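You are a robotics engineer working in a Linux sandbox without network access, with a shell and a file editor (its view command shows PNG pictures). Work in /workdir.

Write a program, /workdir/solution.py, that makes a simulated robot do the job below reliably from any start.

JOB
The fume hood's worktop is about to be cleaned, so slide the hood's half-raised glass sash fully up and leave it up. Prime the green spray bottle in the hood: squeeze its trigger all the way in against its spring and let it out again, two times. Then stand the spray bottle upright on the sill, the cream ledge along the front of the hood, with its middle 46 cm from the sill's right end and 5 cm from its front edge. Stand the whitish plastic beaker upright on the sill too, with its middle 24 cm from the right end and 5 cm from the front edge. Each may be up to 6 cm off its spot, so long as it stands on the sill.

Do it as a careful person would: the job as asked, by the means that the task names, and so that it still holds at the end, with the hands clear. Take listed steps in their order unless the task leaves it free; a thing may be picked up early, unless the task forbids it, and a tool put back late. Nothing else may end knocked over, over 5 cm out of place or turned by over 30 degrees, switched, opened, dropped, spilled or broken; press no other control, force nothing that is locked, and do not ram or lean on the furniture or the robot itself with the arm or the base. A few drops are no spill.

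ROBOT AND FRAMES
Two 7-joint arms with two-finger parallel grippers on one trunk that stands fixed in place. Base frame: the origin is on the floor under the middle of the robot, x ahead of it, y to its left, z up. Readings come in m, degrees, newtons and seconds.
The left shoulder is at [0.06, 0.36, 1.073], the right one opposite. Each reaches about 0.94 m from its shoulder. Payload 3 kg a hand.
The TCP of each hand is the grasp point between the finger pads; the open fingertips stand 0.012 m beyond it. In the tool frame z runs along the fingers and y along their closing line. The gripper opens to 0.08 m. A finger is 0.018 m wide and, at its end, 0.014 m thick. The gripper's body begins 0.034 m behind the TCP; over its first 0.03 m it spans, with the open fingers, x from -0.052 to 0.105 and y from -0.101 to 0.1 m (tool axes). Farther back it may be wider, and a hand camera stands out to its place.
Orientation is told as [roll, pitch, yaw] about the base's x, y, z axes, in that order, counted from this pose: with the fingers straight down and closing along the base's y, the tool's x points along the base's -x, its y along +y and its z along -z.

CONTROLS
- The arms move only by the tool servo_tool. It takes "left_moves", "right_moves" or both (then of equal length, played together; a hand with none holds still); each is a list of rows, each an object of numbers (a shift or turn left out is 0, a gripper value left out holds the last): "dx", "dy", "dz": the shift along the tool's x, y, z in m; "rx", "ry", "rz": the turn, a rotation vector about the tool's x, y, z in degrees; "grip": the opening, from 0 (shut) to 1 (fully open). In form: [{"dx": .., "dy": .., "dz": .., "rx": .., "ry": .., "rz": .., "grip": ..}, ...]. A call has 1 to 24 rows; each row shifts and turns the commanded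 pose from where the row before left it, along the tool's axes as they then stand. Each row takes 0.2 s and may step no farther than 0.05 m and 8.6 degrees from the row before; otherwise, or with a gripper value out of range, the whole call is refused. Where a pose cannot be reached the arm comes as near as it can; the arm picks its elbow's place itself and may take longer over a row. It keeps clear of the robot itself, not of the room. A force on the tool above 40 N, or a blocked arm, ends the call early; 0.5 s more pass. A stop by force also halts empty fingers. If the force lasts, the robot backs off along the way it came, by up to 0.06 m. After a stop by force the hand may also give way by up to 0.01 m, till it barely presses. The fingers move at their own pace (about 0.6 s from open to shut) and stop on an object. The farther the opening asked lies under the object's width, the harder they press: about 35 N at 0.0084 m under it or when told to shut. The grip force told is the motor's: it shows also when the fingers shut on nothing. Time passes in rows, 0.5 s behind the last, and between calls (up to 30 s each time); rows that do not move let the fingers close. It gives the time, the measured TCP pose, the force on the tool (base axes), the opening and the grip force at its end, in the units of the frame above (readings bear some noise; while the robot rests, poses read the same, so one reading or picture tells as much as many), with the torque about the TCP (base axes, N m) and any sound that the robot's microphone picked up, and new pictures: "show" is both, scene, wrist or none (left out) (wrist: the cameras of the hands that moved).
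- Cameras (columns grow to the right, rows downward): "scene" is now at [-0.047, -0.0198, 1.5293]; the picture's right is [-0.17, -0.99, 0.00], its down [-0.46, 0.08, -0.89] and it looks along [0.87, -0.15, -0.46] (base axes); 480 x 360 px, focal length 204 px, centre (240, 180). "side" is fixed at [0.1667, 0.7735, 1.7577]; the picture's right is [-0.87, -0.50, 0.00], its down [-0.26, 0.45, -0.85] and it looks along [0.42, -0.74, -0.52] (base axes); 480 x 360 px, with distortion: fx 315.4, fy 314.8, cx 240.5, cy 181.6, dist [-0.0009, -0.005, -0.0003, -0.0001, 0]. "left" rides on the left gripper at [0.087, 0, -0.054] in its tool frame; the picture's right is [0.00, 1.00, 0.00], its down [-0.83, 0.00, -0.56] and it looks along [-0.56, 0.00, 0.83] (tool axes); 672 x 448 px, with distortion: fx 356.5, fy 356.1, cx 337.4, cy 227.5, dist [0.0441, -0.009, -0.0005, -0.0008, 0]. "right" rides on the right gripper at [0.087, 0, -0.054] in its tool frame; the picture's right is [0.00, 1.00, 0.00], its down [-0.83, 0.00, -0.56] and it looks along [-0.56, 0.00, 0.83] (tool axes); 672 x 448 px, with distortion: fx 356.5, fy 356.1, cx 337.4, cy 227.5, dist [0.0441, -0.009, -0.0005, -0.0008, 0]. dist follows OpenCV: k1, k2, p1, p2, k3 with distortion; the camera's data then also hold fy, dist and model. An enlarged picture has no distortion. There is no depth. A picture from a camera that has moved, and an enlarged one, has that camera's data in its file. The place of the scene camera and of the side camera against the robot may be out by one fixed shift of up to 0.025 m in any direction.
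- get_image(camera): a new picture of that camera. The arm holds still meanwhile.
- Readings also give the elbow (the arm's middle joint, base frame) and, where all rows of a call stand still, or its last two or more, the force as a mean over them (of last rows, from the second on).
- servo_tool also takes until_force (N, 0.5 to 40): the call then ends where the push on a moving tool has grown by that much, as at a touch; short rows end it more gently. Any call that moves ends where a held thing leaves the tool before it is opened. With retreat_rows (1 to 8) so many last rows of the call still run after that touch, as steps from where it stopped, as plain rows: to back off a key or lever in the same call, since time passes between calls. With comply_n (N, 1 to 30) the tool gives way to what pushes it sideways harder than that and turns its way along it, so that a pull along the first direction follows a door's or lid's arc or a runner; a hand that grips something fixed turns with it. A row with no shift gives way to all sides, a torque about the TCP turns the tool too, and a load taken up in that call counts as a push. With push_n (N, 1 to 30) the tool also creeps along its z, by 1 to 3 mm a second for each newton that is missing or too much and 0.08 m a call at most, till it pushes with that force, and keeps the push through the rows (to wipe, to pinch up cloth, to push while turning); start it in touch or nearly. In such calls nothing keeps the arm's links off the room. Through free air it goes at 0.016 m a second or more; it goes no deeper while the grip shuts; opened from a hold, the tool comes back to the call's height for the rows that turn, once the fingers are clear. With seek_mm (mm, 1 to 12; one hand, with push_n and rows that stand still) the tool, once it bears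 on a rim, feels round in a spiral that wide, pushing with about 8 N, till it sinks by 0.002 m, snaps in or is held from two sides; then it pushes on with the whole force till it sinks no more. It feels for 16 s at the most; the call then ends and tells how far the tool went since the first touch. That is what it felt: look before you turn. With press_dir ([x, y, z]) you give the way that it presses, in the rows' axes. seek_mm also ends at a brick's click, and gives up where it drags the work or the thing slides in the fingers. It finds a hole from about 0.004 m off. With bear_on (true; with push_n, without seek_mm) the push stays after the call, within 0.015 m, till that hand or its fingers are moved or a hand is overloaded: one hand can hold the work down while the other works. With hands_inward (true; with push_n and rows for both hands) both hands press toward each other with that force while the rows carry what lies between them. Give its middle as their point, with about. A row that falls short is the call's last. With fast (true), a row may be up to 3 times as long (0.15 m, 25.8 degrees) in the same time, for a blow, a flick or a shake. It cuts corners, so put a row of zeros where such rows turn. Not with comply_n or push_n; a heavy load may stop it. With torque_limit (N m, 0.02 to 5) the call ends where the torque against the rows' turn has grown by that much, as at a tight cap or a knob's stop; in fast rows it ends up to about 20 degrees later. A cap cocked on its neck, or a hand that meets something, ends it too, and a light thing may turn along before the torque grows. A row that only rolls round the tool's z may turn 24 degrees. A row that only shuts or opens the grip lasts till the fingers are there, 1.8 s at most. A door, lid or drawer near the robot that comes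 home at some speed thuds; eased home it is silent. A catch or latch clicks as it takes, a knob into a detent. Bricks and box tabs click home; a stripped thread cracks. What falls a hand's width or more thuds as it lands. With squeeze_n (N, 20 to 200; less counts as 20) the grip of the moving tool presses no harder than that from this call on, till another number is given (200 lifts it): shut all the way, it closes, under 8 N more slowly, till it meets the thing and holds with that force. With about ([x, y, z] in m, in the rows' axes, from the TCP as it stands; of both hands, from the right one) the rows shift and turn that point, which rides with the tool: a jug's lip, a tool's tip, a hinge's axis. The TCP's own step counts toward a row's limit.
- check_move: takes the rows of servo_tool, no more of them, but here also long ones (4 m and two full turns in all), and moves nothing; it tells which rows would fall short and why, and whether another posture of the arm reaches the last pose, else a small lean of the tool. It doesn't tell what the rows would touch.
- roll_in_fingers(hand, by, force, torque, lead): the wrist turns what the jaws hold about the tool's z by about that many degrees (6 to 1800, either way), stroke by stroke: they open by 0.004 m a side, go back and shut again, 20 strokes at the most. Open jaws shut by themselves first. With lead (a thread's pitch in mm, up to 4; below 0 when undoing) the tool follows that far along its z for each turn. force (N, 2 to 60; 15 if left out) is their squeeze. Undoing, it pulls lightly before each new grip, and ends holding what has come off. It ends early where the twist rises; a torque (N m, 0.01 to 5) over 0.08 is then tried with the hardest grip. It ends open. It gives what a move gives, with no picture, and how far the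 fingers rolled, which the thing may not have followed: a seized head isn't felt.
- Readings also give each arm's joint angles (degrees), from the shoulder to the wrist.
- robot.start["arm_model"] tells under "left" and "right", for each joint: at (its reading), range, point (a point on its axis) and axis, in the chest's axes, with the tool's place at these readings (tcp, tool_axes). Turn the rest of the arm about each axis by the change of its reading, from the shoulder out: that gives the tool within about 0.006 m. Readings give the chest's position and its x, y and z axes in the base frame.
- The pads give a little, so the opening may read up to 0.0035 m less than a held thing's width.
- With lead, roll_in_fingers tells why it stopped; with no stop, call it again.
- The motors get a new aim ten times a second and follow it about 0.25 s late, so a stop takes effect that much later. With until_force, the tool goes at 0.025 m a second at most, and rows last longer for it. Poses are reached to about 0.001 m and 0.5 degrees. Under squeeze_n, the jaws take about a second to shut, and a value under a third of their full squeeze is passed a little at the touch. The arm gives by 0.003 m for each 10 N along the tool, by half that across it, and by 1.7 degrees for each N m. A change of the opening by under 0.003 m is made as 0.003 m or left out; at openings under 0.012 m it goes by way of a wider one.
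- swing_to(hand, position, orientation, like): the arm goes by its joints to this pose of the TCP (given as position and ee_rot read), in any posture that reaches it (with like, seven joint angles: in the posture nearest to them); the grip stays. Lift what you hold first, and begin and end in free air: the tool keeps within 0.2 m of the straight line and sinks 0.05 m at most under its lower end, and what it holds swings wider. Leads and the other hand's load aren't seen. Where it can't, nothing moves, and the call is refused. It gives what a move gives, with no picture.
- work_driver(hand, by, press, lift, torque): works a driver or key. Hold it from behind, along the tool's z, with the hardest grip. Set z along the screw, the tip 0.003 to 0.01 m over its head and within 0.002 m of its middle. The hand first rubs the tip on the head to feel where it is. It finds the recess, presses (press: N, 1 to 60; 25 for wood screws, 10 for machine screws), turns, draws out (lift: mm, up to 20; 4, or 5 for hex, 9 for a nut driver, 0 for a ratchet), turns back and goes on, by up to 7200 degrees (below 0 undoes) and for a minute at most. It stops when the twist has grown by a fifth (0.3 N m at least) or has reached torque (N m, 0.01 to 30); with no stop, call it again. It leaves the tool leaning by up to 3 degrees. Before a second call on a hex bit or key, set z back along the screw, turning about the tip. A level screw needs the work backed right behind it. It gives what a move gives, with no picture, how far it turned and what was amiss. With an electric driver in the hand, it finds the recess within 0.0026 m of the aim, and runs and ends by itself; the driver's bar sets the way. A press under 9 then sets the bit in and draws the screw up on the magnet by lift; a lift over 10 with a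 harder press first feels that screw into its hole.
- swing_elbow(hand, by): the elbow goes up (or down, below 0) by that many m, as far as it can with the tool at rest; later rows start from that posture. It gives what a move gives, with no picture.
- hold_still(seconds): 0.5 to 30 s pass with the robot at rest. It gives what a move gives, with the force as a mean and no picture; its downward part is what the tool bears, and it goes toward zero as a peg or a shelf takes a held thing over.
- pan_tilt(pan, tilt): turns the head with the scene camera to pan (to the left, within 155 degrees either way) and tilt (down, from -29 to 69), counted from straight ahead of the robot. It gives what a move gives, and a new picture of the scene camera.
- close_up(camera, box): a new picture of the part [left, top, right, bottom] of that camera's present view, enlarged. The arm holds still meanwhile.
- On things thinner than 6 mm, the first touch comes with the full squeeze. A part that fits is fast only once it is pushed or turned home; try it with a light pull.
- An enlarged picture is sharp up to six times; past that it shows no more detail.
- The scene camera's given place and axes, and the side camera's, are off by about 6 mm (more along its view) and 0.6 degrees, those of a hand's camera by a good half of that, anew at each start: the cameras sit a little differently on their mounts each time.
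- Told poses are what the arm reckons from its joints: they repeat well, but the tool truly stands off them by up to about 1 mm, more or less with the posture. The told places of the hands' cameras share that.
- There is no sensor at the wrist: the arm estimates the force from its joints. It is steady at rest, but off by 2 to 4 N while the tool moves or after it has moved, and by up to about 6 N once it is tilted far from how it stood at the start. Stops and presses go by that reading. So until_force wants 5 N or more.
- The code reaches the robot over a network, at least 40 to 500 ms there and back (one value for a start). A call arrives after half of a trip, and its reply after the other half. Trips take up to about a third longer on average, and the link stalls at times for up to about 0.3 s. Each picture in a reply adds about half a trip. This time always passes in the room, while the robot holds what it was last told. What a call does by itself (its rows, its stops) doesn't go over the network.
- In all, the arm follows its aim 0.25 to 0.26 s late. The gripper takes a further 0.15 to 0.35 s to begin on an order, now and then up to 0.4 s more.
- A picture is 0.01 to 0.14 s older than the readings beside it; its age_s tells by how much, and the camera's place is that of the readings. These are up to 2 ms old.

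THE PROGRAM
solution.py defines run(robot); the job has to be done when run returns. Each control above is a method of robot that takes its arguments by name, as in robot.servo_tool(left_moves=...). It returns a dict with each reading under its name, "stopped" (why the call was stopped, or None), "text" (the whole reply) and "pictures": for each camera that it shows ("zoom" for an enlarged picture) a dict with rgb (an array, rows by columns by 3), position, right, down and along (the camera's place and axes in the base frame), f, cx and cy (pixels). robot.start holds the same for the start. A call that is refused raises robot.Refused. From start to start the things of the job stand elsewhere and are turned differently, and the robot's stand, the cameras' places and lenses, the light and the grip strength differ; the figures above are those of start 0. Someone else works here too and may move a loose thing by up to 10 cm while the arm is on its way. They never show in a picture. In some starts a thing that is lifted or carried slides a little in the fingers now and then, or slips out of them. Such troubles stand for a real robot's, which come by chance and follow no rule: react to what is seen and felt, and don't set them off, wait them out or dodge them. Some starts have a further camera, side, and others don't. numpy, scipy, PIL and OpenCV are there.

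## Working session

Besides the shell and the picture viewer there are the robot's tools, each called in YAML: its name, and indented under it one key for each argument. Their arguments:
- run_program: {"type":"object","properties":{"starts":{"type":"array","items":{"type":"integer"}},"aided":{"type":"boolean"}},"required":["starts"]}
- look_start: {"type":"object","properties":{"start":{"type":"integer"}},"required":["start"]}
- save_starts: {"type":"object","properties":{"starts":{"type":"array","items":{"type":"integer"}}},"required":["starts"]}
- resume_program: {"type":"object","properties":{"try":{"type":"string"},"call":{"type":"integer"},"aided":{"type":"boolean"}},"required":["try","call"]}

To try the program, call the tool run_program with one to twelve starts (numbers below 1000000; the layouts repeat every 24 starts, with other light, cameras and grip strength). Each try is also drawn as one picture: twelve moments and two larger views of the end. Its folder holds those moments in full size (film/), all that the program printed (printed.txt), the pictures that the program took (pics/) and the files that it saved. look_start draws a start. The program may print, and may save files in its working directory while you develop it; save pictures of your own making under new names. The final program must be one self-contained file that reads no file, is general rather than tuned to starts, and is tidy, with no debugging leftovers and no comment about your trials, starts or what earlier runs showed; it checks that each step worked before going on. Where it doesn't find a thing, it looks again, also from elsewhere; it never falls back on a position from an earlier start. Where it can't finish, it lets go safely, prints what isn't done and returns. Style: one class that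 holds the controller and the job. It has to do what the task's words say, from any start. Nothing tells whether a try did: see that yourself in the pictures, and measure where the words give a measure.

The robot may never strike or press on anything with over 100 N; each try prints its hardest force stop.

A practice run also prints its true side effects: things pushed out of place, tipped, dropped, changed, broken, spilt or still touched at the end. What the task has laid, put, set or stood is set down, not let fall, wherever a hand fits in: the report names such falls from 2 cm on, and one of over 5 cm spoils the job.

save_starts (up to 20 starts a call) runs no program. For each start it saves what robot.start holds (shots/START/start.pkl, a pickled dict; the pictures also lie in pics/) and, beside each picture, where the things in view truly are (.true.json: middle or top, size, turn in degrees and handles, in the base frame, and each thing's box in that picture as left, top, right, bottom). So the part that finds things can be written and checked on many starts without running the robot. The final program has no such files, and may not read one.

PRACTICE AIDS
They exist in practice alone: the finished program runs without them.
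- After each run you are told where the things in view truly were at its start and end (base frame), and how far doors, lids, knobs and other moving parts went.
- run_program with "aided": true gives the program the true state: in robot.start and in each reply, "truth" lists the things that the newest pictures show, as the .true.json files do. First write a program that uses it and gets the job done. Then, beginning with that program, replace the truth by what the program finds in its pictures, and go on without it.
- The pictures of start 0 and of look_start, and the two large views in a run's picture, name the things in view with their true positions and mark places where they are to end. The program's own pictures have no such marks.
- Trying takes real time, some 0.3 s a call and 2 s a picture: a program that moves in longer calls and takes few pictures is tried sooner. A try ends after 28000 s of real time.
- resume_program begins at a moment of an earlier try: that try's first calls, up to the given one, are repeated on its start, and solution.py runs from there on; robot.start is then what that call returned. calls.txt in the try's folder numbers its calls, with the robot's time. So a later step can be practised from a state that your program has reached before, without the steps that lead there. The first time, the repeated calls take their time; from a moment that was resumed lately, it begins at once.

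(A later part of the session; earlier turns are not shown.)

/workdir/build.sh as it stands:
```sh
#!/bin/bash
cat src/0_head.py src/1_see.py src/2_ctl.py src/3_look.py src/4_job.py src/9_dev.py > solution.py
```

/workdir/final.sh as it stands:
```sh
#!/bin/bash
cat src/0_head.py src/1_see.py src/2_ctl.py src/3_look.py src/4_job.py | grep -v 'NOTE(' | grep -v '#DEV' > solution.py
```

```bash
cd /workdir && for d in runs/016_*; do echo $d; grep -E "^  +(sill|rail|hood|handle \[|handle None|bottle:|beaker:)" $d/dev.txt | cut -c1-140; done; ./final.sh; cp solution.py final_017.py; grep -nE "NOTE|DEV|pickle|open\(" solution.py
```

```text
runs/016_start125
       sill 1 0.83
       sill 2 0.88
       sill 3 0.84
       hood True [-1.  2.] 0.6
       rail 3 1.2660000000000005
       handle [0.013  0.175  1.2676] err=[-4. -8.  1.]
       handle [0.02   0.177  1.2673] err=[ 3. -6.  0.]
       handle [0.0168 0.1765 1.3377] err=[-0. -6.  1.]
       rail 3 1.3340000000000005
       handle [0.0175 0.1785 1.3373] err=[ 0. -4.  0.]
       handle [0.0188 0.178  1.3378] err=[ 2. -5.  1.]
       rail 2 1.4060000000000006
       handle [0.0162 0.178  1.4074] err=[-1. -5.  0.]
       handle [0.0188 0.178  1.4076] err=[ 2. -5.  1.]
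       handle [0.0175 0.1775 1.4685] err=[ 0. -5.  1.]
       hood True [-3. -0.] -0.4
       bottle: [0.149 0.097 0.896] n=-5 lean=4.6 | true [0.152 0.087 0.894] n=-4 tilt=5 err=[-3.  1.  2.] trig=-0.0
       beaker: [0.126 0.32  0.896] n=0 lean=0.0 | true [0.129 0.319 0.896] n=0 tilt=3 err=[-3.  1.  0.]
runs/016_start137
       sill 1 0.91
       sill 2 0.91
       sill 3 0.9
       hood True [ 4. -2.] 0.2
       rail 3 1.2700000000000005
       handle [0.0125 0.183  1.2678] err=[ 2. -4.  1.]
       handle [0.013  0.1815 1.2678] err=[ 2. -5.  1.]
       handle [0.011  0.1805 1.3368] err=[ 0. -6.  1.]
       rail 3 1.3420000000000005
       handle [0.0115 0.182  1.3365] err=[ 1. -5.  1.]
       handle [0.013  0.182  1.3366] err=[ 2. -5.  1.]
       rail 2 1.4140000000000006
       handle [0.0115 0.182  1.4091] err=[ 1. -5.  1.]
       handle [0.0125 0.182  1.4091] err=[ 2. -5.  1.]
       handle [0.0118 0.1815 1.4676] err=[ 1. -5.  1.]
       hood True [-1. -1.] -0.3
       bottle: [0.172 0.12  0.896] n=-161 lean=0.8 | true [0.175 0.119 0.896] n=-162 tilt=0 err=[-2.  1. -0.] trig=-0.0
       beaker: [0.126 0.321 0.896] n=0 lean=0.0 | true [0.129 0.32  0.896] n=0 tilt=3 err=[-3.  1.  0.]
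runs/016_start142
       sill 1 0.89
       sill 2 0.9
       sill 3 0.88
       hood True [ 3. -1.] -0.2
       rail 3 1.2740000000000005
       handle [0.0102 0.181  1.269 ] err=[ 0. -5.  2.]
       handle [0.01   0.179  1.2684] err=[-0. -7.  1.]
       handle [0.007  0.177  1.3398] err=[-3. -9.  2.]
       rail 3 1.3500000000000005
       handle [0.0083 0.1805 1.3403] err=[-2. -5.  2.]
       handle [0.0102 0.18   1.3399] err=[ 0. -6.  2.]
       rail 2 1.4220000000000006
       handle [0.0088 0.181  1.4119] err=[-1. -5.  2.]
       handle [0.0112 0.181  1.4115] err=[ 1. -5.  2.]
       handle [0.0088 0.179  1.4686] err=[-1. -7.  2.]
       hood True [-2.  3.] -0.2
       bottle: [0.171 0.103 0.896] n=-7 lean=0.3 | true [0.173 0.102 0.896] n=-7 tilt=0 err=[-2.  2. -0.] trig=-0.0
       beaker: [0.127 0.318 0.896] n=0 lean=0.0 | true [0.13  0.316 0.896] n=0 tilt=3 err=[-3.  2. -0.]
```

run_program:
  starts: [146,147,149,150,152,153,154,155,157,160,163,166]

```text
start 146: the program ran to its end; ended at 162 s after 89 calls; force stops 1, the hardest at 40 N; side effects: none; picture: runs/017_start146/film.png
truly, at the start (base frame, m): hood sash middle [0.759, 0.15, 1.601], slid to 0.24 (shut 0.0, open 0.4); bench cleaner bottle middle [0.872, -0.234, 1.009], turned 163.0 degrees; hood sill top [0.764, 0.05, 0.918], turned -90.0 degrees; plastic beaker middle [0.834, -0.042, 0.945], turned -90.0 degrees
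truly, at the end (base frame, m): hood sash middle [0.759, 0.15, 1.801], slid to 0.44 (shut 0.0, open 0.4); bench cleaner bottle middle [0.753, 0.109, 1.03], turned -88.0 degrees; bench cleaner bottle trigger middle [0.752, 0.139, 1.098], turned to -0.0 degrees (shut 0.0, open 20.0); hood sill top [0.764, 0.05, 0.918], turned -90.0 degrees; plastic beaker middle [0.757, -0.127, 0.965], turned -101.0 degrees; water feed hose middle [0.885, 0.086, 0.997]; mantle cord middle [0.767, -0.118, 0.85]; pink sill note middle [0.748, 0.271, 0.917], turned -90.0 degrees; steel cannula middle [0.756, 0.325, 0.923], turned -83.0 degrees
truly, parts that move: hood sash slides from 0 (shut) to 400 (open) mm: 240 at the start, 240 to 440 on the way, 440 at the end; nitrogen knob turns from 0 (shut) to 180 (open) degrees: 0 at the start, 0 to 0 on the way, 0 at the end; hood light switch turns from -8 (shut) to 8 (open) degrees: 8 at the start, 8 to 8 on the way, 8 at the end; hood fan switch turns from -8 (shut) to 8 (open) degrees: 8 at the start, 8 to 8 on the way, 8 at the end; mantle socket switch turns from -8 (shut) to 8 (open) degrees: -7.5 at the start, -7.5 to 9.9 on the way, 3.5 at the end; bench cleaner bottle trigger turns from 0 (shut) to 20 (open) degrees: -0 at the start, -0 to 20 on the way, -0 at the end; side clamp screw turns from 0 (shut) to 180 (open) degrees: 0 at the start, 0 to 0 on the way, 0 at the end; side clamp slides from -143 (shut) to 352 (open) mm: -0 at the start, -0 to -0 on the way, -0 at the end
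The job is done.

start 147: the program ran to its end; ended at 169 s after 100 calls; force stops 0; side effects: none; picture: runs/017_start147/film.png
truly, at the start (base frame, m): hood sash middle [0.709, 0.25, 1.601], slid to 0.24 (shut 0.0, open 0.4); bench cleaner bottle middle [0.792, -0.132, 1.009], turned -18.0 degrees; bench cleaner bottle trigger middle [0.763, -0.123, 1.077], turned to -0.0 degrees (shut 0.0, open 20.0); hood sill top [0.714, 0.15, 0.918], turned -90.0 degrees; plastic beaker middle [0.784, 0.058, 0.945], turned -90.0 degrees; hood light switch middle [0.641, -0.323, 1.403], turned to 8.0 degrees (shut -8.0, open 8.0); hood fan switch middle [0.641, -0.347, 1.403], turned to 8.0 degrees (shut -8.0, open 8.0); pink sash note middle [0.705, 0.278, 1.364], turned -90.0 degrees
truly, at the end (base frame, m): hood sash middle [0.709, 0.25, 1.801], slid to 0.44 (shut 0.0, open 0.4); bench cleaner bottle middle [0.706, 0.209, 1.03], turned -88.0 degrees; bench cleaner bottle trigger middle [0.704, 0.24, 1.098], turned to -0.0 degrees (shut 0.0, open 20.0); hood sill top [0.714, 0.15, 0.918], turned -90.0 degrees; plastic beaker middle [0.704, -0.018, 0.965], turned -90.0 degrees; water feed hose middle [0.835, 0.186, 0.997]; mantle cord middle [0.717, -0.018, 0.85]; pink sill note middle [0.698, 0.371, 0.917], turned -90.0 degrees; steel cannula middle [0.706, 0.425, 0.923], turned -83.0 degrees
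truly, parts that move: hood sash slides from 0 (shut) to 400 (open) mm: 240 at the start, 240 to 440 on the way, 440 at the end; bench cleaner bottle trigger turns from 0 (shut) to 20 (open) degrees: -0 at the start, -0 to 20 on the way, -0 at the end; hood light switch turns from -8 (shut) to 8 (open) degrees: 8 at the start, 8 to 8 on the way, 8 at the end; hood fan switch turns from -8 (shut) to 8 (open) degrees: 8 at the start, 8 to 8 on the way, 8 at the end; nitrogen knob turns from 0 (shut) to 180 (open) degrees: 0 at the start, 0 to 0 on the way, 0 at the end; mantle socket switch turns from -8 (shut) to 8 (open) degrees: -4.9 at the start, -10.2 to 12.9 on the way, -1.3 at the end; side clamp screw turns from 0 (shut) to 180 (open) degrees: 0 at the start, 0 to 0 on the way, 0 at the end; side clamp slides from -143 (shut) to 352 (open) mm: -0 at the start, -0 to -0 on the way, -0 at the end
The job is done.

start 149: the program ran to its end; ended at 147 s after 89 calls; force stops 0; side effects: none; picture: runs/017_start149/film.png
truly, at the start (base frame, m): hood sash middle [0.609, 0.35, 1.601], slid to 0.24 (shut 0.0, open 0.4); bench cleaner bottle middle [0.713, -0.075, 1.008], turned 176.0 degrees; bench cleaner bottle trigger middle [0.744, -0.082, 1.076], turned to -0.0 degrees (shut 0.0, open 20.0); hood sill top [0.614, 0.25, 0.918], turned -90.0 degrees; plastic beaker middle [0.684, 0.158, 0.945], turned -90.0 degrees; hood light switch middle [0.541, -0.223, 1.403], turned to 8.0 degrees (shut -8.0, open 8.0); hood fan switch middle [0.541, -0.247, 1.403], turned to 8.0 degrees (shut -8.0, open 8.0); nitrogen knob middle [0.515, -0.228, 1.177], turned to 0.0 degrees (shut 0.0, open 180.0); pink sash note middle [0.605, 0.378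, 1.364], turned -90.0 degrees
truly, at the end (base frame, m): hood sash middle [0.609, 0.35, 1.801], slid to 0.44 (shut 0.0, open 0.4); bench cleaner bottle middle [0.604, 0.308, 1.03], turned -90.0 degrees; bench cleaner bottle trigger middle [0.604, 0.339, 1.098], turned to -0.0 degrees (shut 0.0, open 20.0); hood sill top [0.614, 0.25, 0.918], turned -90.0 degrees; plastic beaker middle [0.602, 0.078, 0.965], turned -90.0 degrees; pink sash note middle [0.605, 0.377, 1.564], turned -90.0 degrees; water feed hose middle [0.735, 0.286, 0.997]; mantle cord middle [0.617, 0.082, 0.85]; pink sill note middle [0.598, 0.471, 0.917], turned -90.0 degrees; steel cannula middle [0.606, 0.525, 0.923], turned -83.0 degrees
truly, parts that move: hood sash slides from 0 (shut) to 400 (open) mm: 240 at the start, 240 to 440 on the way, 440 at the end; bench cleaner bottle trigger turns from 0 (shut) to 20 (open) degrees: -0 at the start, -0 to 20 on the way, -0 at the end; hood light switch turns from -8 (shut) to 8 (open) degrees: 8 at the start, 8 to 8 on the way, 8 at the end; hood fan switch turns from -8 (shut) to 8 (open) degrees: 8 at the start, 8 to 8 on the way, 8 at the end; nitrogen knob turns from 0 (shut) to 180 (open) degrees: 0 at the start, 0 to 0 on the way, 0 at the end; mantle socket switch turns from -8 (shut) to 8 (open) degrees: -1.9 at the start, -9.1 to 10.4 on the way, -6.9 at the end; side clamp screw turns from 0 (shut) to 180 (open) degrees: 0 at the start, 0 to 0 on the way, 0 at the end; desiccator stopcock turns from 0 (shut) to 90 (open) degrees: 0 at the start, 0 to 0 on the way, 0 at the end
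The job is done.

start 150: the program ran to its end; ended at 187 s after 90 calls; force stops 0; side effects: none; picture: runs/017_start150/film.png
truly, at the start (base frame, m): hood sash middle [0.759, 0.25, 1.601], slid to 0.24 (shut 0.0, open 0.4); bench cleaner bottle middle [0.86, -0.137, 1.009], turned 162.0 degrees; bench cleaner bottle trigger middle [0.889, -0.146, 1.077], turned to -0.0 degrees (shut 0.0, open 20.0); hood sill top [0.764, 0.15, 0.918], turned -90.0 degrees; plastic beaker middle [0.834, 0.058, 0.945], turned -90.0 degrees; hood light switch middle [0.691, -0.323, 1.403], turned to 8.0 degrees (shut -8.0, open 8.0); hood fan switch middle [0.691, -0.347, 1.403], turned to 8.0 degrees (shut -8.0, open 8.0)
truly, at the end (base frame, m): hood sash middle [0.759, 0.25, 1.801], slid to 0.44 (shut 0.0, open 0.4); bench cleaner bottle middle [0.752, 0.207, 1.03], turned -91.0 degrees; bench cleaner bottle trigger middle [0.753, 0.238, 1.098], turned to -0.0 degrees (shut 0.0, open 20.0); hood sill top [0.764, 0.15, 0.918], turned -90.0 degrees; plastic beaker middle [0.754, -0.02, 0.965], turned -88.0 degrees; water feed hose middle [0.885, 0.186, 0.997]; mantle cord middle [0.767, -0.018, 0.85]; pink sill note middle [0.748, 0.371, 0.917], turned -90.0 degrees; steel cannula middle [0.756, 0.425, 0.923], turned -83.0 degrees
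truly, parts that move: hood sash slides from 0 (shut) to 400 (open) mm: 240 at the start, 240 to 440 on the way, 440 at the end; bench cleaner bottle trigger turns from 0 (shut) to 20 (open) degrees: -0 at the start, -0 to 20 on the way, -0 at the end; hood light switch turns from -8 (shut) to 8 (open) degrees: 8 at the start, 8 to 8 on the way, 8 at the end; hood fan switch turns from -8 (shut) to 8 (open) degrees: 8 at the start, 8 to 8 on the way, 8 at the end; nitrogen knob turns from 0 (shut) to 180 (open) degrees: 0 at the start, 0 to 0 on the way, 0 at the end; mantle socket switch turns from -8 (shut) to 8 (open) degrees: -4.1 at the start, -7 to 8.9 on the way, -7 at the end; side clamp screw turns from 0 (shut) to 180 (open) degrees: 0 at the start, 0 to 0 on the way, 0 at the end; desiccator stopcock turns from 0 (shut) to 90 (open) degrees: 0 at the start, 0 to 0 on the way, 0 at the end
The job is done.

start 152: the program ran to its end; ended at 168 s after 100 calls; force stops 0; side effects: none; picture: runs/017_start152/film.png
truly, at the start (base frame, m): hood sash middle [0.759, 0.2, 1.601], slid to 0.24 (shut 0.0, open 0.4); bench cleaner bottle middle [0.838, -0.188, 1.009], turned -18.0 degrees; bench cleaner bottle trigger middle [0.809, -0.179, 1.077], turned to -0.0 degrees (shut 0.0, open 20.0); hood sill top [0.764, 0.1, 0.918], turned -90.0 degrees; plastic beaker middle [0.834, 0.008, 0.945], turned -90.0 degrees
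truly, at the end (base frame, m): hood sash middle [0.759, 0.2, 1.801], slid to 0.44 (shut 0.0, open 0.4); bench cleaner bottle middle [0.757, 0.161, 1.03], turned -89.0 degrees; bench cleaner bottle trigger middle [0.757, 0.191, 1.098], turned to -0.0 degrees (shut 0.0, open 20.0); hood sill top [0.764, 0.1, 0.918], turned -90.0 degrees; plastic beaker middle [0.759, -0.069, 0.965], turned -91.0 degrees; water feed hose middle [0.885, 0.136, 0.997]; mantle cord middle [0.767, -0.068, 0.85]; pink sill note middle [0.748, 0.321, 0.917], turned -90.0 degrees; steel cannula middle [0.756, 0.375, 0.923], turned -83.0 degrees
truly, parts that move: hood sash slides from 0 (shut) to 400 (open) mm: 240 at the start, 240 to 440 on the way, 440 at the end; bench cleaner bottle trigger turns from 0 (shut) to 20 (open) degrees: -0 at the start, -0 to 20 on the way, -0 at the end; nitrogen knob turns from 0 (shut) to 180 (open) degrees: 0 at the start, 0 to 0 on the way, 0 at the end; hood light switch turns from -8 (shut) to 8 (open) degrees: 8 at the start, 8 to 8 on the way, 8 at the end; hood fan switch turns from -8 (shut) to 8 (open) degrees: 8 at the start, 8 to 8 on the way, 8 at the end; mantle socket switch turns from -8 (shut) to 8 (open) degrees: 1 at the start, -9.4 to 8 on the way, 1.8 at the end; side clamp screw turns from 0 (shut) to 180 (open) degrees: 0 at the start, 0 to 0 on the way, 0 at the end; desiccator stopcock turns from 0 (shut) to 90 (open) degrees: 0 at the start, 0 to 0 on the way, 0 at the end
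The job is done.

start 153: the program ran to its end; ended at 126 s after 76 calls; force stops 2, the hardest at 40 N; side effects: none; picture: runs/017_start153/film.png
truly, at the start (base frame, m): hood sash middle [0.709, 0.15, 1.601], slid to 0.24 (shut 0.0, open 0.4); bench cleaner bottle middle [0.841, -0.246, 1.009], turned -165.0 degrees; bench cleaner bottle trigger middle [0.871, -0.238, 1.077], turned to -0.0 degrees (shut 0.0, open 20.0); hood sill top [0.714, 0.05, 0.918], turned -90.0 degrees; plastic beaker middle [0.784, -0.042, 0.945], turned -90.0 degrees; pink sash note middle [0.705, 0.178, 1.364], turned -90.0 degrees; hood light switch middle [0.641, -0.423, 1.403], turned to 8.0 degrees (shut -8.0, open 8.0)
truly, at the end (base frame, m): hood sash middle [0.709, 0.15, 1.801], slid to 0.44 (shut 0.0, open 0.4); bench cleaner bottle middle [0.703, 0.107, 1.03], turned -107.0 degrees; bench cleaner bottle trigger middle [0.712, 0.137, 1.098], turned to -0.0 degrees (shut 0.0, open 20.0); hood sill top [0.714, 0.05, 0.918], turned -90.0 degrees; plastic beaker middle [0.704, -0.118, 0.965], turned -99.0 degrees; water feed hose middle [0.835, 0.086, 0.997]; mantle cord middle [0.717, -0.118, 0.85]; pink sill note middle [0.698, 0.271, 0.917], turned -90.0 degrees; steel cannula middle [0.706, 0.325, 0.923], turned -83.0 degrees
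truly, parts that move: hood sash slides from 0 (shut) to 400 (open) mm: 240 at the start, 240 to 440 on the way, 440 at the end; bench cleaner bottle trigger turns from 0 (shut) to 20 (open) degrees: -0 at the start, -0 to 20 on the way, -0 at the end; hood light switch turns from -8 (shut) to 8 (open) degrees: 8 at the start, 8 to 8 on the way, 8 at the end; nitrogen knob turns from 0 (shut) to 180 (open) degrees: 0 at the start, 0 to 0 on the way, 0 at the end; hood fan switch turns from -8 (shut) to 8 (open) degrees: 8 at the start, 8 to 8 on the way, 8 at the end; mantle socket switch turns from -8 (shut) to 8 (open) degrees: -0.4 at the start, -10.3 to 8.8 on the way, -1.7 at the end; side clamp screw turns from 0 (shut) to 180 (open) degrees: 0 at the start, 0 to 0 on the way, 0 at the end; side clamp slides from -143 (shut) to 352 (open) mm: -0 at the start, -0 to -0 on the way, -0 at the end
The job is done.

start 154: the program ran to its end; ended at 120 s after 73 calls; force stops 0; side effects: none; picture: runs/017_start154/film.png
truly, at the start (base frame, m): hood sash middle [0.709, 0.2, 1.601], slid to 0.24 (shut 0.0, open 0.4); bench cleaner bottle middle [0.832, -0.19, 1.009], turned -92.0 degrees; bench cleaner bottle trigger middle [0.834, -0.159, 1.077], turned to -0.0 degrees (shut 0.0, open 20.0); hood sill top [0.714, 0.1, 0.918], turned -90.0 degrees; plastic beaker middle [0.784, 0.008, 0.945], turned -90.0 degrees; hood light switch middle [0.641, -0.373, 1.403], turned to 8.0 degrees (shut -8.0, open 8.0); pink sash note middle [0.705, 0.228, 1.364], turned -90.0 degrees; hood fan switch middle [0.641, -0.397, 1.403], turned to 8.0 degrees (shut -8.0, open 8.0)
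truly, at the end (base frame, m): hood sash middle [0.709, 0.2, 1.801], slid to 0.44 (shut 0.0, open 0.4); bench cleaner bottle middle [0.706, 0.16, 1.03], turned -92.0 degrees; bench cleaner bottle trigger middle [0.707, 0.191, 1.098], turned to -0.0 degrees (shut 0.0, open 20.0); hood sill top [0.714, 0.1, 0.918], turned -90.0 degrees; plastic beaker middle [0.706, -0.07, 0.965], turned -89.0 degrees; water feed hose middle [0.835, 0.136, 0.997]; mantle cord middle [0.717, -0.068, 0.85]; pink sill note middle [0.698, 0.321, 0.917], turned -90.0 degrees; steel cannula middle [0.706, 0.375, 0.923], turned -83.0 degrees
truly, parts that move: hood sash slides from 0 (shut) to 400 (open) mm: 240 at the start, 240 to 440 on the way, 440 at the end; bench cleaner bottle trigger turns from 0 (shut) to 20 (open) degrees: -0 at the start, -0 to 20 on the way, -0 at the end; hood light switch turns from -8 (shut) to 8 (open) degrees: 8 at the start, 8 to 8 on the way, 8 at the end; hood fan switch turns from -8 (shut) to 8 (open) degrees: 8 at the start, 8 to 8 on the way, 8 at the end; nitrogen knob turns from 0 (shut) to 180 (open) degrees: 0 at the start, 0 to 0 on the way, 0 at the end; mantle socket switch turns from -8 (shut) to 8 (open) degrees: 2.7 at the start, -13.7 to 7.9 on the way, -7.5 at the end; side clamp screw turns from 0 (shut) to 180 (open) degrees: 0 at the start, 0 to 0 on the way, 0 at the end; desiccator stopcock turns from 0 (shut) to 90 (open) degrees: 0 at the start, 0 to 0 on the way, 0 at the end
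The job is done.

start 155: the program ran to its end; ended at 144 s after 74 calls; force stops 0; side effects: none; picture: runs/017_start155/film.png
truly, at the start (base frame, m): hood sash middle [0.709, 0.25, 1.601], slid to 0.24 (shut 0.0, open 0.4); bench cleaner bottle middle [0.799, -0.141, 1.009], turned -83.0 degrees; bench cleaner bottle trigger middle [0.795, -0.11, 1.077], turned to -0.0 degrees (shut 0.0, open 20.0); hood sill top [0.714, 0.15, 0.918], turned -90.0 degrees; plastic beaker middle [0.784, 0.058, 0.945], turned -90.0 degrees; hood light switch middle [0.641, -0.323, 1.403], turned to 8.0 degrees (shut -8.0, open 8.0); hood fan switch middle [0.641, -0.347, 1.403], turned to 8.0 degrees (shut -8.0, open 8.0); pink sash note middle [0.705, 0.278, 1.364], turned -90.0 degrees
truly, at the end (base frame, m): hood sash middle [0.709, 0.25, 1.801], slid to 0.44 (shut 0.0, open 0.4); bench cleaner bottle middle [0.71, 0.217, 1.03], turned -91.0 degrees; bench cleaner bottle trigger middle [0.71, 0.247, 1.098], turned to -0.0 degrees (shut 0.0, open 20.0); hood sill top [0.714, 0.15, 0.918], turned -90.0 degrees; plastic beaker middle [0.707, -0.022, 0.965], turned -91.0 degrees; water feed hose middle [0.835, 0.186, 0.997]; mantle cord middle [0.717, -0.018, 0.85]; pink sill note middle [0.698, 0.371, 0.917], turned -90.0 degrees; steel cannula middle [0.706, 0.425, 0.923], turned -83.0 degrees
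truly, parts that move: hood sash slides from 0 (shut) to 400 (open) mm: 240 at the start, 240 to 440 on the way, 440 at the end; bench cleaner bottle trigger turns from 0 (shut) to 20 (open) degrees: -0 at the start, -0 to 20 on the way, -0 at the end; hood light switch turns from -8 (shut) to 8 (open) degrees: 8 at the start, 8 to 8 on the way, 8 at the end; hood fan switch turns from -8 (shut) to 8 (open) degrees: 8 at the start, 8 to 8 on the way, 8 at the end; nitrogen knob turns from 0 (shut) to 180 (open) degrees: 0 at the start, 0 to 0 on the way, 0 at the end; mantle socket switch turns from -8 (shut) to 8 (open) degrees: -4.6 at the start, -11.2 to 11.7 on the way, 6.2 at the end; side clamp screw turns from 0 (shut) to 180 (open) degrees: 0 at the start, 0 to 0 on the way, 0 at the end; desiccator stopcock turns from 0 (shut) to 90 (open) degrees: 0 at the start, 0 to 0 on the way, 0 at the end
The job is done.

start 157: the program ran to its end; ended at 124 s after 74 calls; force stops 1, the hardest at 40 N; side effects: none; picture: runs/017_start157/film.png
truly, at the start (base frame, m): hood sash middle [0.81, 0.2, 1.601], slid to 0.24 (shut 0.0, open 0.4); bench cleaner bottle middle [0.9, -0.199, 1.009], turned -156.0 degrees; bench cleaner bottle trigger middle [0.928, -0.186, 1.077], turned to -0.0 degrees (shut 0.0, open 20.0); hood sill top [0.814, 0.1, 0.918], turned -90.0 degrees; plastic beaker middle [0.884, 0.008, 0.945], turned -90.0 degrees
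truly, at the end (base frame, m): hood sash middle [0.81, 0.2, 1.801], slid to 0.44 (shut 0.0, open 0.4); bench cleaner bottle middle [0.799, 0.161, 1.03], turned -89.0 degrees; bench cleaner bottle trigger middle [0.798, 0.192, 1.098], turned to -0.0 degrees (shut 0.0, open 20.0); hood sill top [0.814, 0.1, 0.918], turned -90.0 degrees; plastic beaker middle [0.805, -0.07, 0.965], turned -91.0 degrees; water feed hose middle [0.935, 0.136, 0.997]; mantle cord middle [0.817, -0.068, 0.85]; pink sill note middle [0.798, 0.321, 0.917], turned -90.0 degrees; steel cannula middle [0.806, 0.375, 0.923], turned -84.0 degrees
truly, parts that move: hood sash slides from 0 (shut) to 400 (open) mm: 240 at the start, 240 to 440 on the way, 440 at the end; bench cleaner bottle trigger turns from 0 (shut) to 20 (open) degrees: -0 at the start, -0 to 20 on the way, -0 at the end; nitrogen knob turns from 0 (shut) to 180 (open) degrees: 0 at the start, 0 to 0 on the way, 0 at the end; hood light switch turns from -8 (shut) to 8 (open) degrees: 8 at the start, 8 to 8 on the way, 8 at the end; hood fan switch turns from -8 (shut) to 8 (open) degrees: 8 at the start, 8 to 8 on the way, 8 at the end; mantle socket switch turns from -8 (shut) to 8 (open) degrees: 6.3 at the start, -9.1 to 12 on the way, 4.4 at the end; side clamp screw turns from 0 (shut) to 180 (open) degrees: 0 at the start, 0 to 0 on the way, 0 at the end; desiccator stopcock turns from 0 (shut) to 90 (open) degrees: 0 at the start, 0 to 0 on the way, 0 at the end
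The job is done.

start 160: the program ran to its end; ended at 122 s after 74 calls; force stops 0; side effects: none; picture: runs/017_start160/film.png
truly, at the start (base frame, m): hood sash middle [0.76, 0.2, 1.601], slid to 0.24 (shut 0.0, open 0.4); bench cleaner bottle middle [0.879, -0.194, 1.009], turned -89.0 degrees; bench cleaner bottle trigger middle [0.878, -0.163, 1.077], turned to -0.0 degrees (shut 0.0, open 20.0); hood sill top [0.764, 0.1, 0.918], turned -90.0 degrees; plastic beaker middle [0.834, 0.008, 0.945], turned -90.0 degrees
truly, at the end (base frame, m): hood sash middle [0.76, 0.2, 1.801], slid to 0.44 (shut 0.0, open 0.4); bench cleaner bottle middle [0.756, 0.16, 1.03], turned -87.0 degrees; bench cleaner bottle trigger middle [0.755, 0.19, 1.098], turned to -0.0 degrees (shut 0.0, open 20.0); hood sill top [0.764, 0.1, 0.918], turned -90.0 degrees; plastic beaker middle [0.753, -0.076, 0.965], turned -87.0 degrees; water feed hose middle [0.885, 0.136, 0.997]; mantle cord middle [0.767, -0.068, 0.85]; pink sill note middle [0.748, 0.321, 0.917], turned -90.0 degrees; steel cannula middle [0.756, 0.375, 0.923], turned -84.0 degrees
truly, parts that move: hood sash slides from 0 (shut) to 400 (open) mm: 240 at the start, 240 to 440 on the way, 440 at the end; bench cleaner bottle trigger turns from 0 (shut) to 20 (open) degrees: -0 at the start, -0 to 20 on the way, -0 at the end; nitrogen knob turns from 0 (shut) to 180 (open) degrees: 0 at the start, 0 to 0 on the way, 0 at the end; hood light switch turns from -8 (shut) to 8 (open) degrees: 8 at the start, 8 to 8 on the way, 8 at the end; hood fan switch turns from -8 (shut) to 8 (open) degrees: 8 at the start, 8 to 8 on the way, 8 at the end; mantle socket switch turns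 from -8 (shut) to 8 (open) degrees: 2.4 at the start, -6.1 to 14.8 on the way, 14.8 at the end; side clamp screw turns from 0 (shut) to 180 (open) degrees: 0 at the start, 0 to 0 on the way, 0 at the end; desiccator stopcock turns from 0 (shut) to 90 (open) degrees: 0 at the start, 0 to 0 on the way, 0 at the end
The job is done.

start 163: the program ran to its end; ended at 170 s after 98 calls; force stops 0; side effects: none; picture: runs/017_start163/film.png
truly, at the start (base frame, m): hood sash middle [0.61, 0.35, 1.601], slid to 0.24 (shut 0.0, open 0.4); bench cleaner bottle middle [0.698, -0.029, 1.009], turned -12.0 degrees; bench cleaner bottle trigger middle [0.668, -0.023, 1.077], turned to -0.0 degrees (shut 0.0, open 20.0); hood sill top [0.614, 0.25, 0.918], turned -90.0 degrees; plastic beaker middle [0.684, 0.158, 0.945], turned -90.0 degrees; hood light switch middle [0.541, -0.223, 1.403], turned to 8.0 degrees (shut -8.0, open 8.0); hood fan switch middle [0.541, -0.247, 1.403], turned to 8.0 degrees (shut -8.0, open 8.0); nitrogen knob middle [0.515, -0.228, 1.177], turned to 0.0 degrees (shut 0.0, open 180.0); pink sash note middle [0.605, 0.377, 1.364], turned -90.0 degrees
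truly, at the end (base frame, m): hood sash middle [0.61, 0.35, 1.801], slid to 0.44 (shut 0.0, open 0.4); bench cleaner bottle middle [0.606, 0.311, 1.03], turned -85.0 degrees; bench cleaner bottle trigger middle [0.603, 0.341, 1.098], turned to -0.0 degrees (shut 0.0, open 20.0); hood sill top [0.614, 0.25, 0.918], turned -90.0 degrees; plastic beaker middle [0.604, 0.081, 0.965], turned -90.0 degrees; pink sash note middle [0.605, 0.377, 1.564], turned -90.0 degrees; water feed hose middle [0.735, 0.286, 0.997]; mantle cord middle [0.617, 0.082, 0.85]; pink sill note middle [0.598, 0.471, 0.917], turned -90.0 degrees; steel cannula middle [0.606, 0.525, 0.923], turned -84.0 degrees
truly, parts that move: hood sash slides from 0 (shut) to 400 (open) mm: 240 at the start, 240 to 440 on the way, 440 at the end; bench cleaner bottle trigger turns from 0 (shut) to 20 (open) degrees: -0 at the start, -0 to 20 on the way, -0 at the end; hood light switch turns from -8 (shut) to 8 (open) degrees: 8 at the start, 8 to 8 on the way, 8 at the end; hood fan switch turns from -8 (shut) to 8 (open) degrees: 8 at the start, 8 to 8 on the way, 8 at the end; nitrogen knob turns from 0 (shut) to 180 (open) degrees: 0 at the start, 0 to 0 on the way, 0 at the end; mantle socket switch turns from -8 (shut) to 8 (open) degrees: -5 at the start, -12.3 to 10.6 on the way, 1.7 at the end; side clamp screw turns from 0 (shut) to 180 (open) degrees: 0 at the start, 0 to 0 on the way, 0 at the end; desiccator stopcock turns from 0 (shut) to 90 (open) degrees: 0 at the start, 0 to 0 on the way, 0 at the end
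The job is done.

start 166: the program ran to its end; ended at 143 s after 88 calls; force stops 0; side effects: none; picture: runs/017_start166/film.png
truly, at the start (base frame, m): hood sash middle [0.678, -0.396, 1.601], slid to 0.24 (shut 0.0, open 0.4); bench cleaner bottle middle [0.479, -0.772, 1.009], turned 128.0 degrees; bench cleaner bottle trigger middle [0.498, -0.796, 1.077], turned to -0.0 degrees (shut 0.0, open 20.0); hood sill top [0.611, -0.47, 0.918], turned -135.0 degrees; plastic beaker middle [0.596, -0.584, 0.945], turned -135.0 degrees; hood light switch middle [0.225, -0.752, 1.403], turned to 8.0 degrees (shut -8.0, open 8.0); hood fan switch middle [0.208, -0.769, 1.403], turned to 8.0 degrees (shut -8.0, open 8.0)
truly, at the end (base frame, m): hood sash middle [0.678, -0.396, 1.801], slid to 0.44 (shut 0.0, open 0.4); bench cleaner bottle middle [0.645, -0.422, 1.03], turned -134.0 degrees; bench cleaner bottle trigger middle [0.666, -0.4, 1.098], turned to -0.0 degrees (shut 0.0, open 20.0); hood sill top [0.611, -0.47, 0.918], turned -135.0 degrees; plastic beaker middle [0.484, -0.585, 0.965], turned -136.0 degrees; water feed hose middle [0.722, -0.529, 0.997]; mantle cord middle [0.494, -0.59, 0.85]; pink sill note middle [0.756, -0.302, 0.917], turned -135.0 degrees; steel cannula middle [0.8, -0.269, 0.923], turned -128.0 degrees
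truly, parts that move: hood sash slides from 0 (shut) to 400 (open) mm: 240 at the start, 240 to 440 on the way, 440 at the end; bench cleaner bottle trigger turns from 0 (shut) to 20 (open) degrees: -0 at the start, -0 to 20 on the way, -0 at the end; hood light switch turns from -8 (shut) to 8 (open) degrees: 8 at the start, 8 to 8 on the way, 8 at the end; hood fan switch turns from -8 (shut) to 8 (open) degrees: 8 at the start, 8 to 8 on the way, 8 at the end; nitrogen knob turns from 0 (shut) to 180 (open) degrees: 0 at the start, 0 to 0 on the way, 0 at the end; mantle socket switch turns from -8 (shut) to 8 (open) degrees: -4.3 at the start, -11.3 to 8.8 on the way, 5.9 at the end; side clamp screw turns from 0 (shut) to 180 (open) degrees: 0 at the start, 0 to 0 on the way, 0 at the end; desiccator stopcock turns from 0 (shut) to 90 (open) degrees: 0 at the start, 0 to 0 on the way, 0 at the end
The job is done.
```

```bash
cd /workdir && ls runs/017_start153 runs/017_start153/pics | head -40; head -5 runs/017_start153/calls.txt | cut -c1-300; for n in 146 153 157; do echo == $n; grep -niE "stop|force" runs/017_start$n/calls.txt | cut -c1-260; done
```

```text
runs/017_start153:
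calls.txt
film
film.png
pics
printed.txt
solution.py

runs/017_start153/pics:
000_left.json
000_left.png
000_right.json
000_right.png
000_scene.json
000_scene.png
000_side.json
000_side.png
005_right.json
005_right.png
007_right.json
007_right.png
019_right.json
019_right.png
021_right.json
021_right.png
025_right.json
025_right.png
028_right.json
028_right.png
037_right.json
037_right.png
045_right.json
045_right.png
050_right.json
050_right.png
053_right.json
053_right.png
072_right.json
072_right.png
075_right.json
1 3.9 s servo_tool
2 7.9 s swing_to
3 9.1 s servo_tool
4 9.1 s get_image
5 10.5 s servo_tool
== 146
== 153
== 157
```

```bash
cd /workdir && ./build.sh; for n in 146 153 157; do echo == $n; sed -n 1,24p runs/017_start$n/calls.txt | tr '\n' ';'; echo; done
```

```text
== 146
1 3.2 s servo_tool;2 7.3 s swing_to;3 8.6 s servo_tool;4 8.7 s get_image;5 9.9 s servo_tool;6 10.1 s get_image;7 11.2 s servo_tool;8 12.9 s servo_tool;9 14.2 s servo_tool;10 15.2 s servo_tool;11 24.4 s servo_tool;12 26.0 s servo_tool;13 27.9 s servo_tool;14 29.9 s servo_tool;15 30.0 s get_image;16 33.4 s servo_tool;17 33.5 s get_image;18 41.4 s servo_tool;19 43.0 s servo_tool;20 43.1 s get_image;21 45.2 s servo_tool;22 46.7 s servo_tool;23 47.9 s servo_tool;24 49.2 s servo_tool;
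== 153
1 3.9 s servo_tool;2 7.9 s swing_to;3 9.1 s servo_tool;4 9.1 s get_image;5 10.5 s servo_tool;6 10.6 s get_image;7 11.4 s servo_tool;8 13.0 s servo_tool;9 14.3 s servo_tool;10 15.5 s servo_tool;11 24.6 s servo_tool;12 26.2 s servo_tool;13 28.6 s servo_tool;14 29.8 s servo_tool;15 29.8 s get_image;16 33.2 s servo_tool;17 33.2 s get_image;18 37.9 s servo_tool;19 38.8 s servo_tool;20 38.9 s get_image;21 40.8 s servo_tool;22 42.4 s servo_tool;23 42.4 s get_image;24 43.8 s servo_tool;
== 157
1 3.2 s servo_tool;2 7.1 s swing_to;3 8.4 s servo_tool;4 8.5 s get_image;5 9.6 s servo_tool;6 9.7 s get_image;7 10.7 s servo_tool;8 12.3 s servo_tool;9 13.5 s servo_tool;10 14.7 s servo_tool;11 23.3 s servo_tool;12 24.6 s servo_tool;13 25.8 s servo_tool;14 27.1 s servo_tool;15 27.2 s get_image;16 30.6 s servo_tool;17 30.8 s get_image;18 35.7 s servo_tool;19 35.8 s get_image;20 37.8 s servo_tool;21 39.4 s servo_tool;22 39.5 s get_image;23 41.3 s servo_tool;24 43.1 s servo_tool;
```

run_program:
  starts: [153,157]
  aided: true

```text
start 153: the program ran to its end; ended at 129 s after 74 calls; force stops 0; side effects: none; picture: runs/018_start153/film.png
truly, at the start (base frame, m): hood sash middle [0.709, 0.15, 1.601], slid to 0.24 (shut 0.0, open 0.4); bench cleaner bottle middle [0.841, -0.246, 1.009], turned -165.0 degrees; bench cleaner bottle trigger middle [0.871, -0.238, 1.077], turned to -0.0 degrees (shut 0.0, open 20.0); hood sill top [0.714, 0.05, 0.918], turned -90.0 degrees; plastic beaker middle [0.784, -0.042, 0.945], turned -90.0 degrees; pink sash note middle [0.705, 0.178, 1.364], turned -90.0 degrees; hood light switch middle [0.641, -0.423, 1.403], turned to 8.0 degrees (shut -8.0, open 8.0)
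truly, at the end (base frame, m): hood sash middle [0.709, 0.15, 1.801], slid to 0.44 (shut 0.0, open 0.4); bench cleaner bottle middle [0.707, 0.108, 1.03], turned -99.0 degrees; bench cleaner bottle trigger middle [0.711, 0.139, 1.098], turned to -0.0 degrees (shut 0.0, open 20.0); hood sill top [0.714, 0.05, 0.918], turned -90.0 degrees; plastic beaker middle [0.708, -0.125, 0.965], turned -101.0 degrees; water feed hose middle [0.835, 0.086, 0.997]; mantle cord middle [0.717, -0.118, 0.85]; pink sill note middle [0.698, 0.271, 0.917], turned -90.0 degrees; steel cannula middle [0.706, 0.325, 0.923], turned -83.0 degrees
truly, parts that move: hood sash slides from 0 (shut) to 400 (open) mm: 240 at the start, 240 to 440 on the way, 440 at the end; bench cleaner bottle trigger turns from 0 (shut) to 20 (open) degrees: -0 at the start, -0 to 20 on the way, -0 at the end; hood light switch turns from -8 (shut) to 8 (open) degrees: 8 at the start, 8 to 8 on the way, 8 at the end; nitrogen knob turns from 0 (shut) to 180 (open) degrees: 0 at the start, 0 to 0 on the way, 0 at the end; hood fan switch turns from -8 (shut) to 8 (open) degrees: 8 at the start, 8 to 8 on the way, 8 at the end; mantle socket switch turns from -8 (shut) to 8 (open) degrees: 3.2 at the start, -10.3 to 11.7 on the way, 1.1 at the end; side clamp screw turns from 0 (shut) to 180 (open) degrees: 0 at the start, 0 to 0 on the way, 0 at the end; side clamp slides from -143 (shut) to 352 (open) mm: -0 at the start, -0 to -0 on the way, -0 at the end
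The job is done.
cpu 23 calls 74 t 128.9

start 157: the program ran to its end; ended at 133 s after 74 calls; force stops 0; side effects: none; picture: runs/018_start157/film.png
truly, at the start (base frame, m): hood sash middle [0.81, 0.2, 1.601], slid to 0.24 (shut 0.0, open 0.4); bench cleaner bottle middle [0.9, -0.199, 1.009], turned -156.0 degrees; bench cleaner bottle trigger middle [0.928, -0.186, 1.077], turned to -0.0 degrees (shut 0.0, open 20.0); hood sill top [0.814, 0.1, 0.918], turned -90.0 degrees; plastic beaker middle [0.884, 0.008, 0.945], turned -90.0 degrees
truly, at the end (base frame, m): hood sash middle [0.81, 0.2, 1.801], slid to 0.44 (shut 0.0, open 0.4); bench cleaner bottle middle [0.799, 0.155, 1.03], turned -89.0 degrees; bench cleaner bottle trigger middle [0.799, 0.186, 1.098], turned to -0.0 degrees (shut 0.0, open 20.0); hood sill top [0.814, 0.1, 0.918], turned -90.0 degrees; plastic beaker middle [0.808, -0.076, 0.965], turned -90.0 degrees; water feed hose middle [0.935, 0.136, 0.997]; mantle cord middle [0.817, -0.068, 0.85]; pink sill note middle [0.798, 0.321, 0.917], turned -90.0 degrees; steel cannula middle [0.806, 0.375, 0.923], turned -84.0 degrees
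truly, parts that move: hood sash slides from 0 (shut) to 400 (open) mm: 240 at the start, 240 to 440 on the way, 440 at the end; bench cleaner bottle trigger turns from 0 (shut) to 20 (open) degrees: -0 at the start, -0 to 20 on the way, -0 at the end; nitrogen knob turns from 0 (shut) to 180 (open) degrees: 0 at the start, 0 to 0 on the way, 0 at the end; hood light switch turns from -8 (shut) to 8 (open) degrees: 8 at the start, 8 to 8 on the way, 8 at the end; hood fan switch turns from -8 (shut) to 8 (open) degrees: 8 at the start, 8 to 8 on the way, 8 at the end; mantle socket switch turns from -8 (shut) to 8 (open) degrees: 1 at the start, -13.8 to 8.3 on the way, 2.7 at the end; side clamp screw turns from 0 (shut) to 180 (open) degrees: 0 at the start, 0 to 0 on the way, 0 at the end; desiccator stopcock turns from 0 (shut) to 90 (open) degrees: 0 at the start, 0 to 0 on the way, 0 at the end
The job is done.
cpu 24 calls 74 t 132.8
```

```bash
cd /workdir && for n in 153 157; do echo == $n; grep -vE "^       " runs/018_start$n/dev.txt | sed -n 7,22p | cut -c1-130; done; echo; paste <(cut -d' ' -f1,2,4 runs/017_start153/calls.txt | awk '{printf "%s %.1f %s\n",$1,$2-p,substr($3,1,3); p=$2}') <(cut -d' ' -f1,2,4 runs/018_start153/calls.txt | awk '{printf "%s %.1f %s\n",$1,$2-p,substr($3,1,3); p=$2}') <(cut -d' ' -f1,2,4 runs/017_start157/calls.txt | awk '{printf "%s %.1f %s\n",$1,$2-p,substr($3,1,3); p=$2}') <(cut -d' ' -f1,2,4 runs/018_start157/calls.txt | awk '{printf "%s %.1f %s\n",$1,$2-p,substr($3,1,3); p=$2}') | head -50
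```

```text
== 153
  7 t= 10.9 servo  1r [-0.006  0.181  1.268] h0 p0 F=[ 0  1 -2] w=0.0449 g=0.1   
  8 t= 12.5 servo  1r [0.019 0.181 1.268] h0 p0 F=[ 0  0 -2] w=0.0449 g=0.2 [10]  
  9 t= 13.9 servo  1r [0.019 0.182 1.268] h0 p0 F=[ 0  0 -2] w=0.0069 g=30.9 [30]  
 10 t= 14.9 servo  2r [0.019 0.182 1.277] h0 p0 F=[ -1  -2 -14] w=0.0069 g=30.9   
 11 t= 23.6 servo 23r [0.019 0.182 1.468] h0 p0 F=[ -2  -1 -16] w=0.0069 g=30.5 [11.8] stopped in row 20 (right hand): the force o
 12 t= 24.9 servo  8r [0.019 0.182 1.468] h0 p0 F=[ -2   0 -16] w=0.0069 g=30.6 [9.9] stopped in row 4 (right hand): the force on 
 13 t= 26.1 servo  1r [0.02  0.182 1.468] h0 p0 F=[-1  1 -1] w=0.0449 g=0.0   
 14 t= 27.9 servo  2r [-0.048  0.183  1.467] h0 p0 F=[ 0  1 -1] w=0.0449 g=0.1   
 15 PIC
 16 t= 31.4 servo 12r [-0.092  0.221  1.164] h-5 p17 F=[ 0  0 -2] w=0.0799 g=0.1   
 17 PIC
 18 t= 37.0 servo  9r [0.152 0.208 1.071] h-64 p3 F=[ 0  1 -2] w=0.0799 g=0.2   
 19 PIC
 20 t= 39.7 servo  4r [0.184 0.135 1.065] h-64 p3 F=[ 1  1 -1] w=0.0799 g=0.0   
 21 t= 41.3 servo  5r [0.193 0.118 1.065] h-64 p3 F=[ 0  1 -1] w=0.0799 g=0.1 [8]  
 22 PIC
== 157
  7 t= 11.8 servo  1r [-0.008  0.175  1.268] h-0 p-0 F=[-3  7  2] w=0.045 g=0.1   
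  8 t= 13.4 servo  1r [0.017 0.175 1.268] h-0 p-0 F=[-5  6  3] w=0.045 g=0.0 [10]  
  9 t= 15.6 servo  1r [0.017 0.176 1.266] h-0 p0 F=[-6  6  1] w=0.007 g=26.7 [30]  
 10 t= 16.6 servo  2r [0.017 0.176 1.279] h-0 p0 F=[-4  9 -8] w=0.007 g=27.0   
 11 t= 25.1 servo 24r [0.018 0.176 1.466] h-0 p0 F=[ -8   5 -13] w=0.007 g=26.2 [15.7] stopped in row 21 (right hand): the force o
 12 t= 26.5 servo  8r [0.018 0.176 1.466] h-0 p0 F=[ -8   5 -12] w=0.007 g=26.4 [10.299999999999999] stopped in row 4 (right hand)
 13 t= 28.4 servo  1r [0.017 0.176 1.464] h-0 p0 F=[-5  5  3] w=0.045 g=0.0   
 14 t= 29.8 servo  3r [-0.053  0.176  1.463] h-0 p0 F=[-4  6  2] w=0.045 g=0.1   
 15 PIC
 16 t= 33.3 servo 12r [-0.096  0.22   1.162] h-5 p17 F=[-4  5  4] w=0.08 g=0.1   
 17 PIC
 18 t= 39.0 servo  8r [0.094 0.2   1.068] h-56 p3 F=[-2  7  0] w=0.08 g=0.0   
 19 PIC
 20 t= 41.8 servo  4r [0.138 0.134 1.064] h-56 p3 F=[-1  6  0] w=0.08 g=0.2   
 21 t= 43.2 servo  4r [0.149 0.118 1.063] h-56 p3 F=[-1  6 -1] w=0.08 g=0.2 [8]  
 22 PIC

1 3.9 ser	1 3.5 ser	1 3.2 ser	1 3.5 ser
2 4.0 swi	2 3.9 swi	2 3.9 swi	2 4.0 swi
3 1.2 ser	3 1.2 ser	3 1.3 ser	3 1.2 ser
4 0.0 get	4 0.1 get	4 0.1 get	4 0.1 get
5 1.4 ser	5 1.1 ser	5 1.1 ser	5 1.2 ser
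6 0.1 get	6 0.0 get	6 0.1 get	6 0.1 get
7 0.8 ser	7 1.1 ser	7 1.0 ser	7 1.7 ser
8 1.6 ser	8 1.6 ser	8 1.6 ser	8 1.6 ser
9 1.3 ser	9 1.4 ser	9 1.2 ser	9 2.2 ser
10 1.2 ser	10 1.0 ser	10 1.2 ser	10 1.0 ser
11 9.1 ser	11 8.7 ser	11 8.6 ser	11 8.5 ser
12 1.6 ser	12 1.3 ser	12 1.3 ser	12 1.4 ser
13 2.4 ser	13 1.2 ser	13 1.2 ser	13 1.9 ser
14 1.2 ser	14 1.8 ser	14 1.3 ser	14 1.4 ser
15 0.0 get	15 0.0 get	15 0.1 get	15 0.1 get
16 3.4 ser	16 3.5 ser	16 3.4 ser	16 3.4 ser
17 0.0 get	17 0.1 get	17 0.2 get	17 0.1 get
18 4.7 ser	18 5.5 ser	18 4.9 ser	18 5.6 ser
19 0.9 ser	19 0.0 get	19 0.1 get	19 0.2 get
20 0.1 get	20 2.7 ser	20 2.0 ser	20 2.6 ser
21 1.9 ser	21 1.6 ser	21 1.6 ser	21 1.4 ser
22 1.6 ser	22 0.1 get	22 0.1 get	22 0.2 get
23 0.0 get	23 1.9 ser	23 1.8 ser	23 1.7 ser
24 1.4 ser	24 1.8 ser	24 1.8 ser	24 1.7 ser
25 1.0 ser	25 0.9 ser	25 0.8 ser	25 0.8 ser
26 1.6 ser	26 1.0 ser	26 1.5 ser	26 1.1 ser
27 0.7 ser	27 0.8 ser	27 0.9 ser	27 0.9 ser
28 1.5 ser	28 0.1 get	28 0.1 get	28 0.1 get
29 0.8 ser	29 1.5 ser	29 1.7 ser	29 1.8 ser
30 0.1 get	30 1.1 ser	30 1.0 ser	30 1.1 ser
31 1.4 ser	31 1.6 ser	31 1.6 ser	31 1.7 ser
32 1.2 ser	32 0.8 ser	32 0.8 ser	32 0.8 ser
33 1.5 ser	33 1.1 ser	33 1.5 ser	33 1.1 ser
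34 0.8 ser	34 0.8 ser	34 0.8 ser	34 0.9 ser
35 1.0 ser	35 0.1 get	35 0.1 get	35 0.1 get
36 0.8 ser	36 1.6 ser	36 1.4 ser	36 1.7 ser
37 0.0 get	37 1.5 ser	37 1.7 ser	37 2.3 ser
38 1.6 ser	38 2.5 ser	38 2.3 ser	38 3.2 ser
39 1.6 ser	39 0.0 get	39 0.1 get	39 0.1 get
40 2.5 ser	40 5.0 ser	40 5.1 ser	40 5.3 ser
41 0.1 get	41 0.1 get	41 0.1 get	41 0.2 get
42 5.1 ser	42 1.9 ser	42 2.0 ser	42 1.9 ser
43 0.0 get	43 1.4 ser	43 1.4 ser	43 1.6 ser
44 2.0 ser	44 1.4 ser	44 1.0 ser	44 1.3 ser
45 1.7 ser	45 1.3 ser	45 1.2 ser	45 1.2 ser
46 1.1 ser	46 1.7 ser	46 1.3 ser	46 1.5 ser
47 1.4 ser	47 1.9 ser	47 1.8 ser	47 1.9 ser
48 1.2 ser	48 6.2 ser	48 5.4 ser	48 5.7 ser
49 1.7 ser	49 2.0 ser	49 1.8 ser	49 2.0 ser
50 5.4 ser	50 3.6 ser	50 3.6 ser	50 3.6 ser
```

```bash
cd /workdir && cat > solution.py <<'E'
def run(robot):
    print(robot.start.get("stopped"), robot.start["right_position"], robot.start["right_ft_force"])
E
```

```text
(no output)
```

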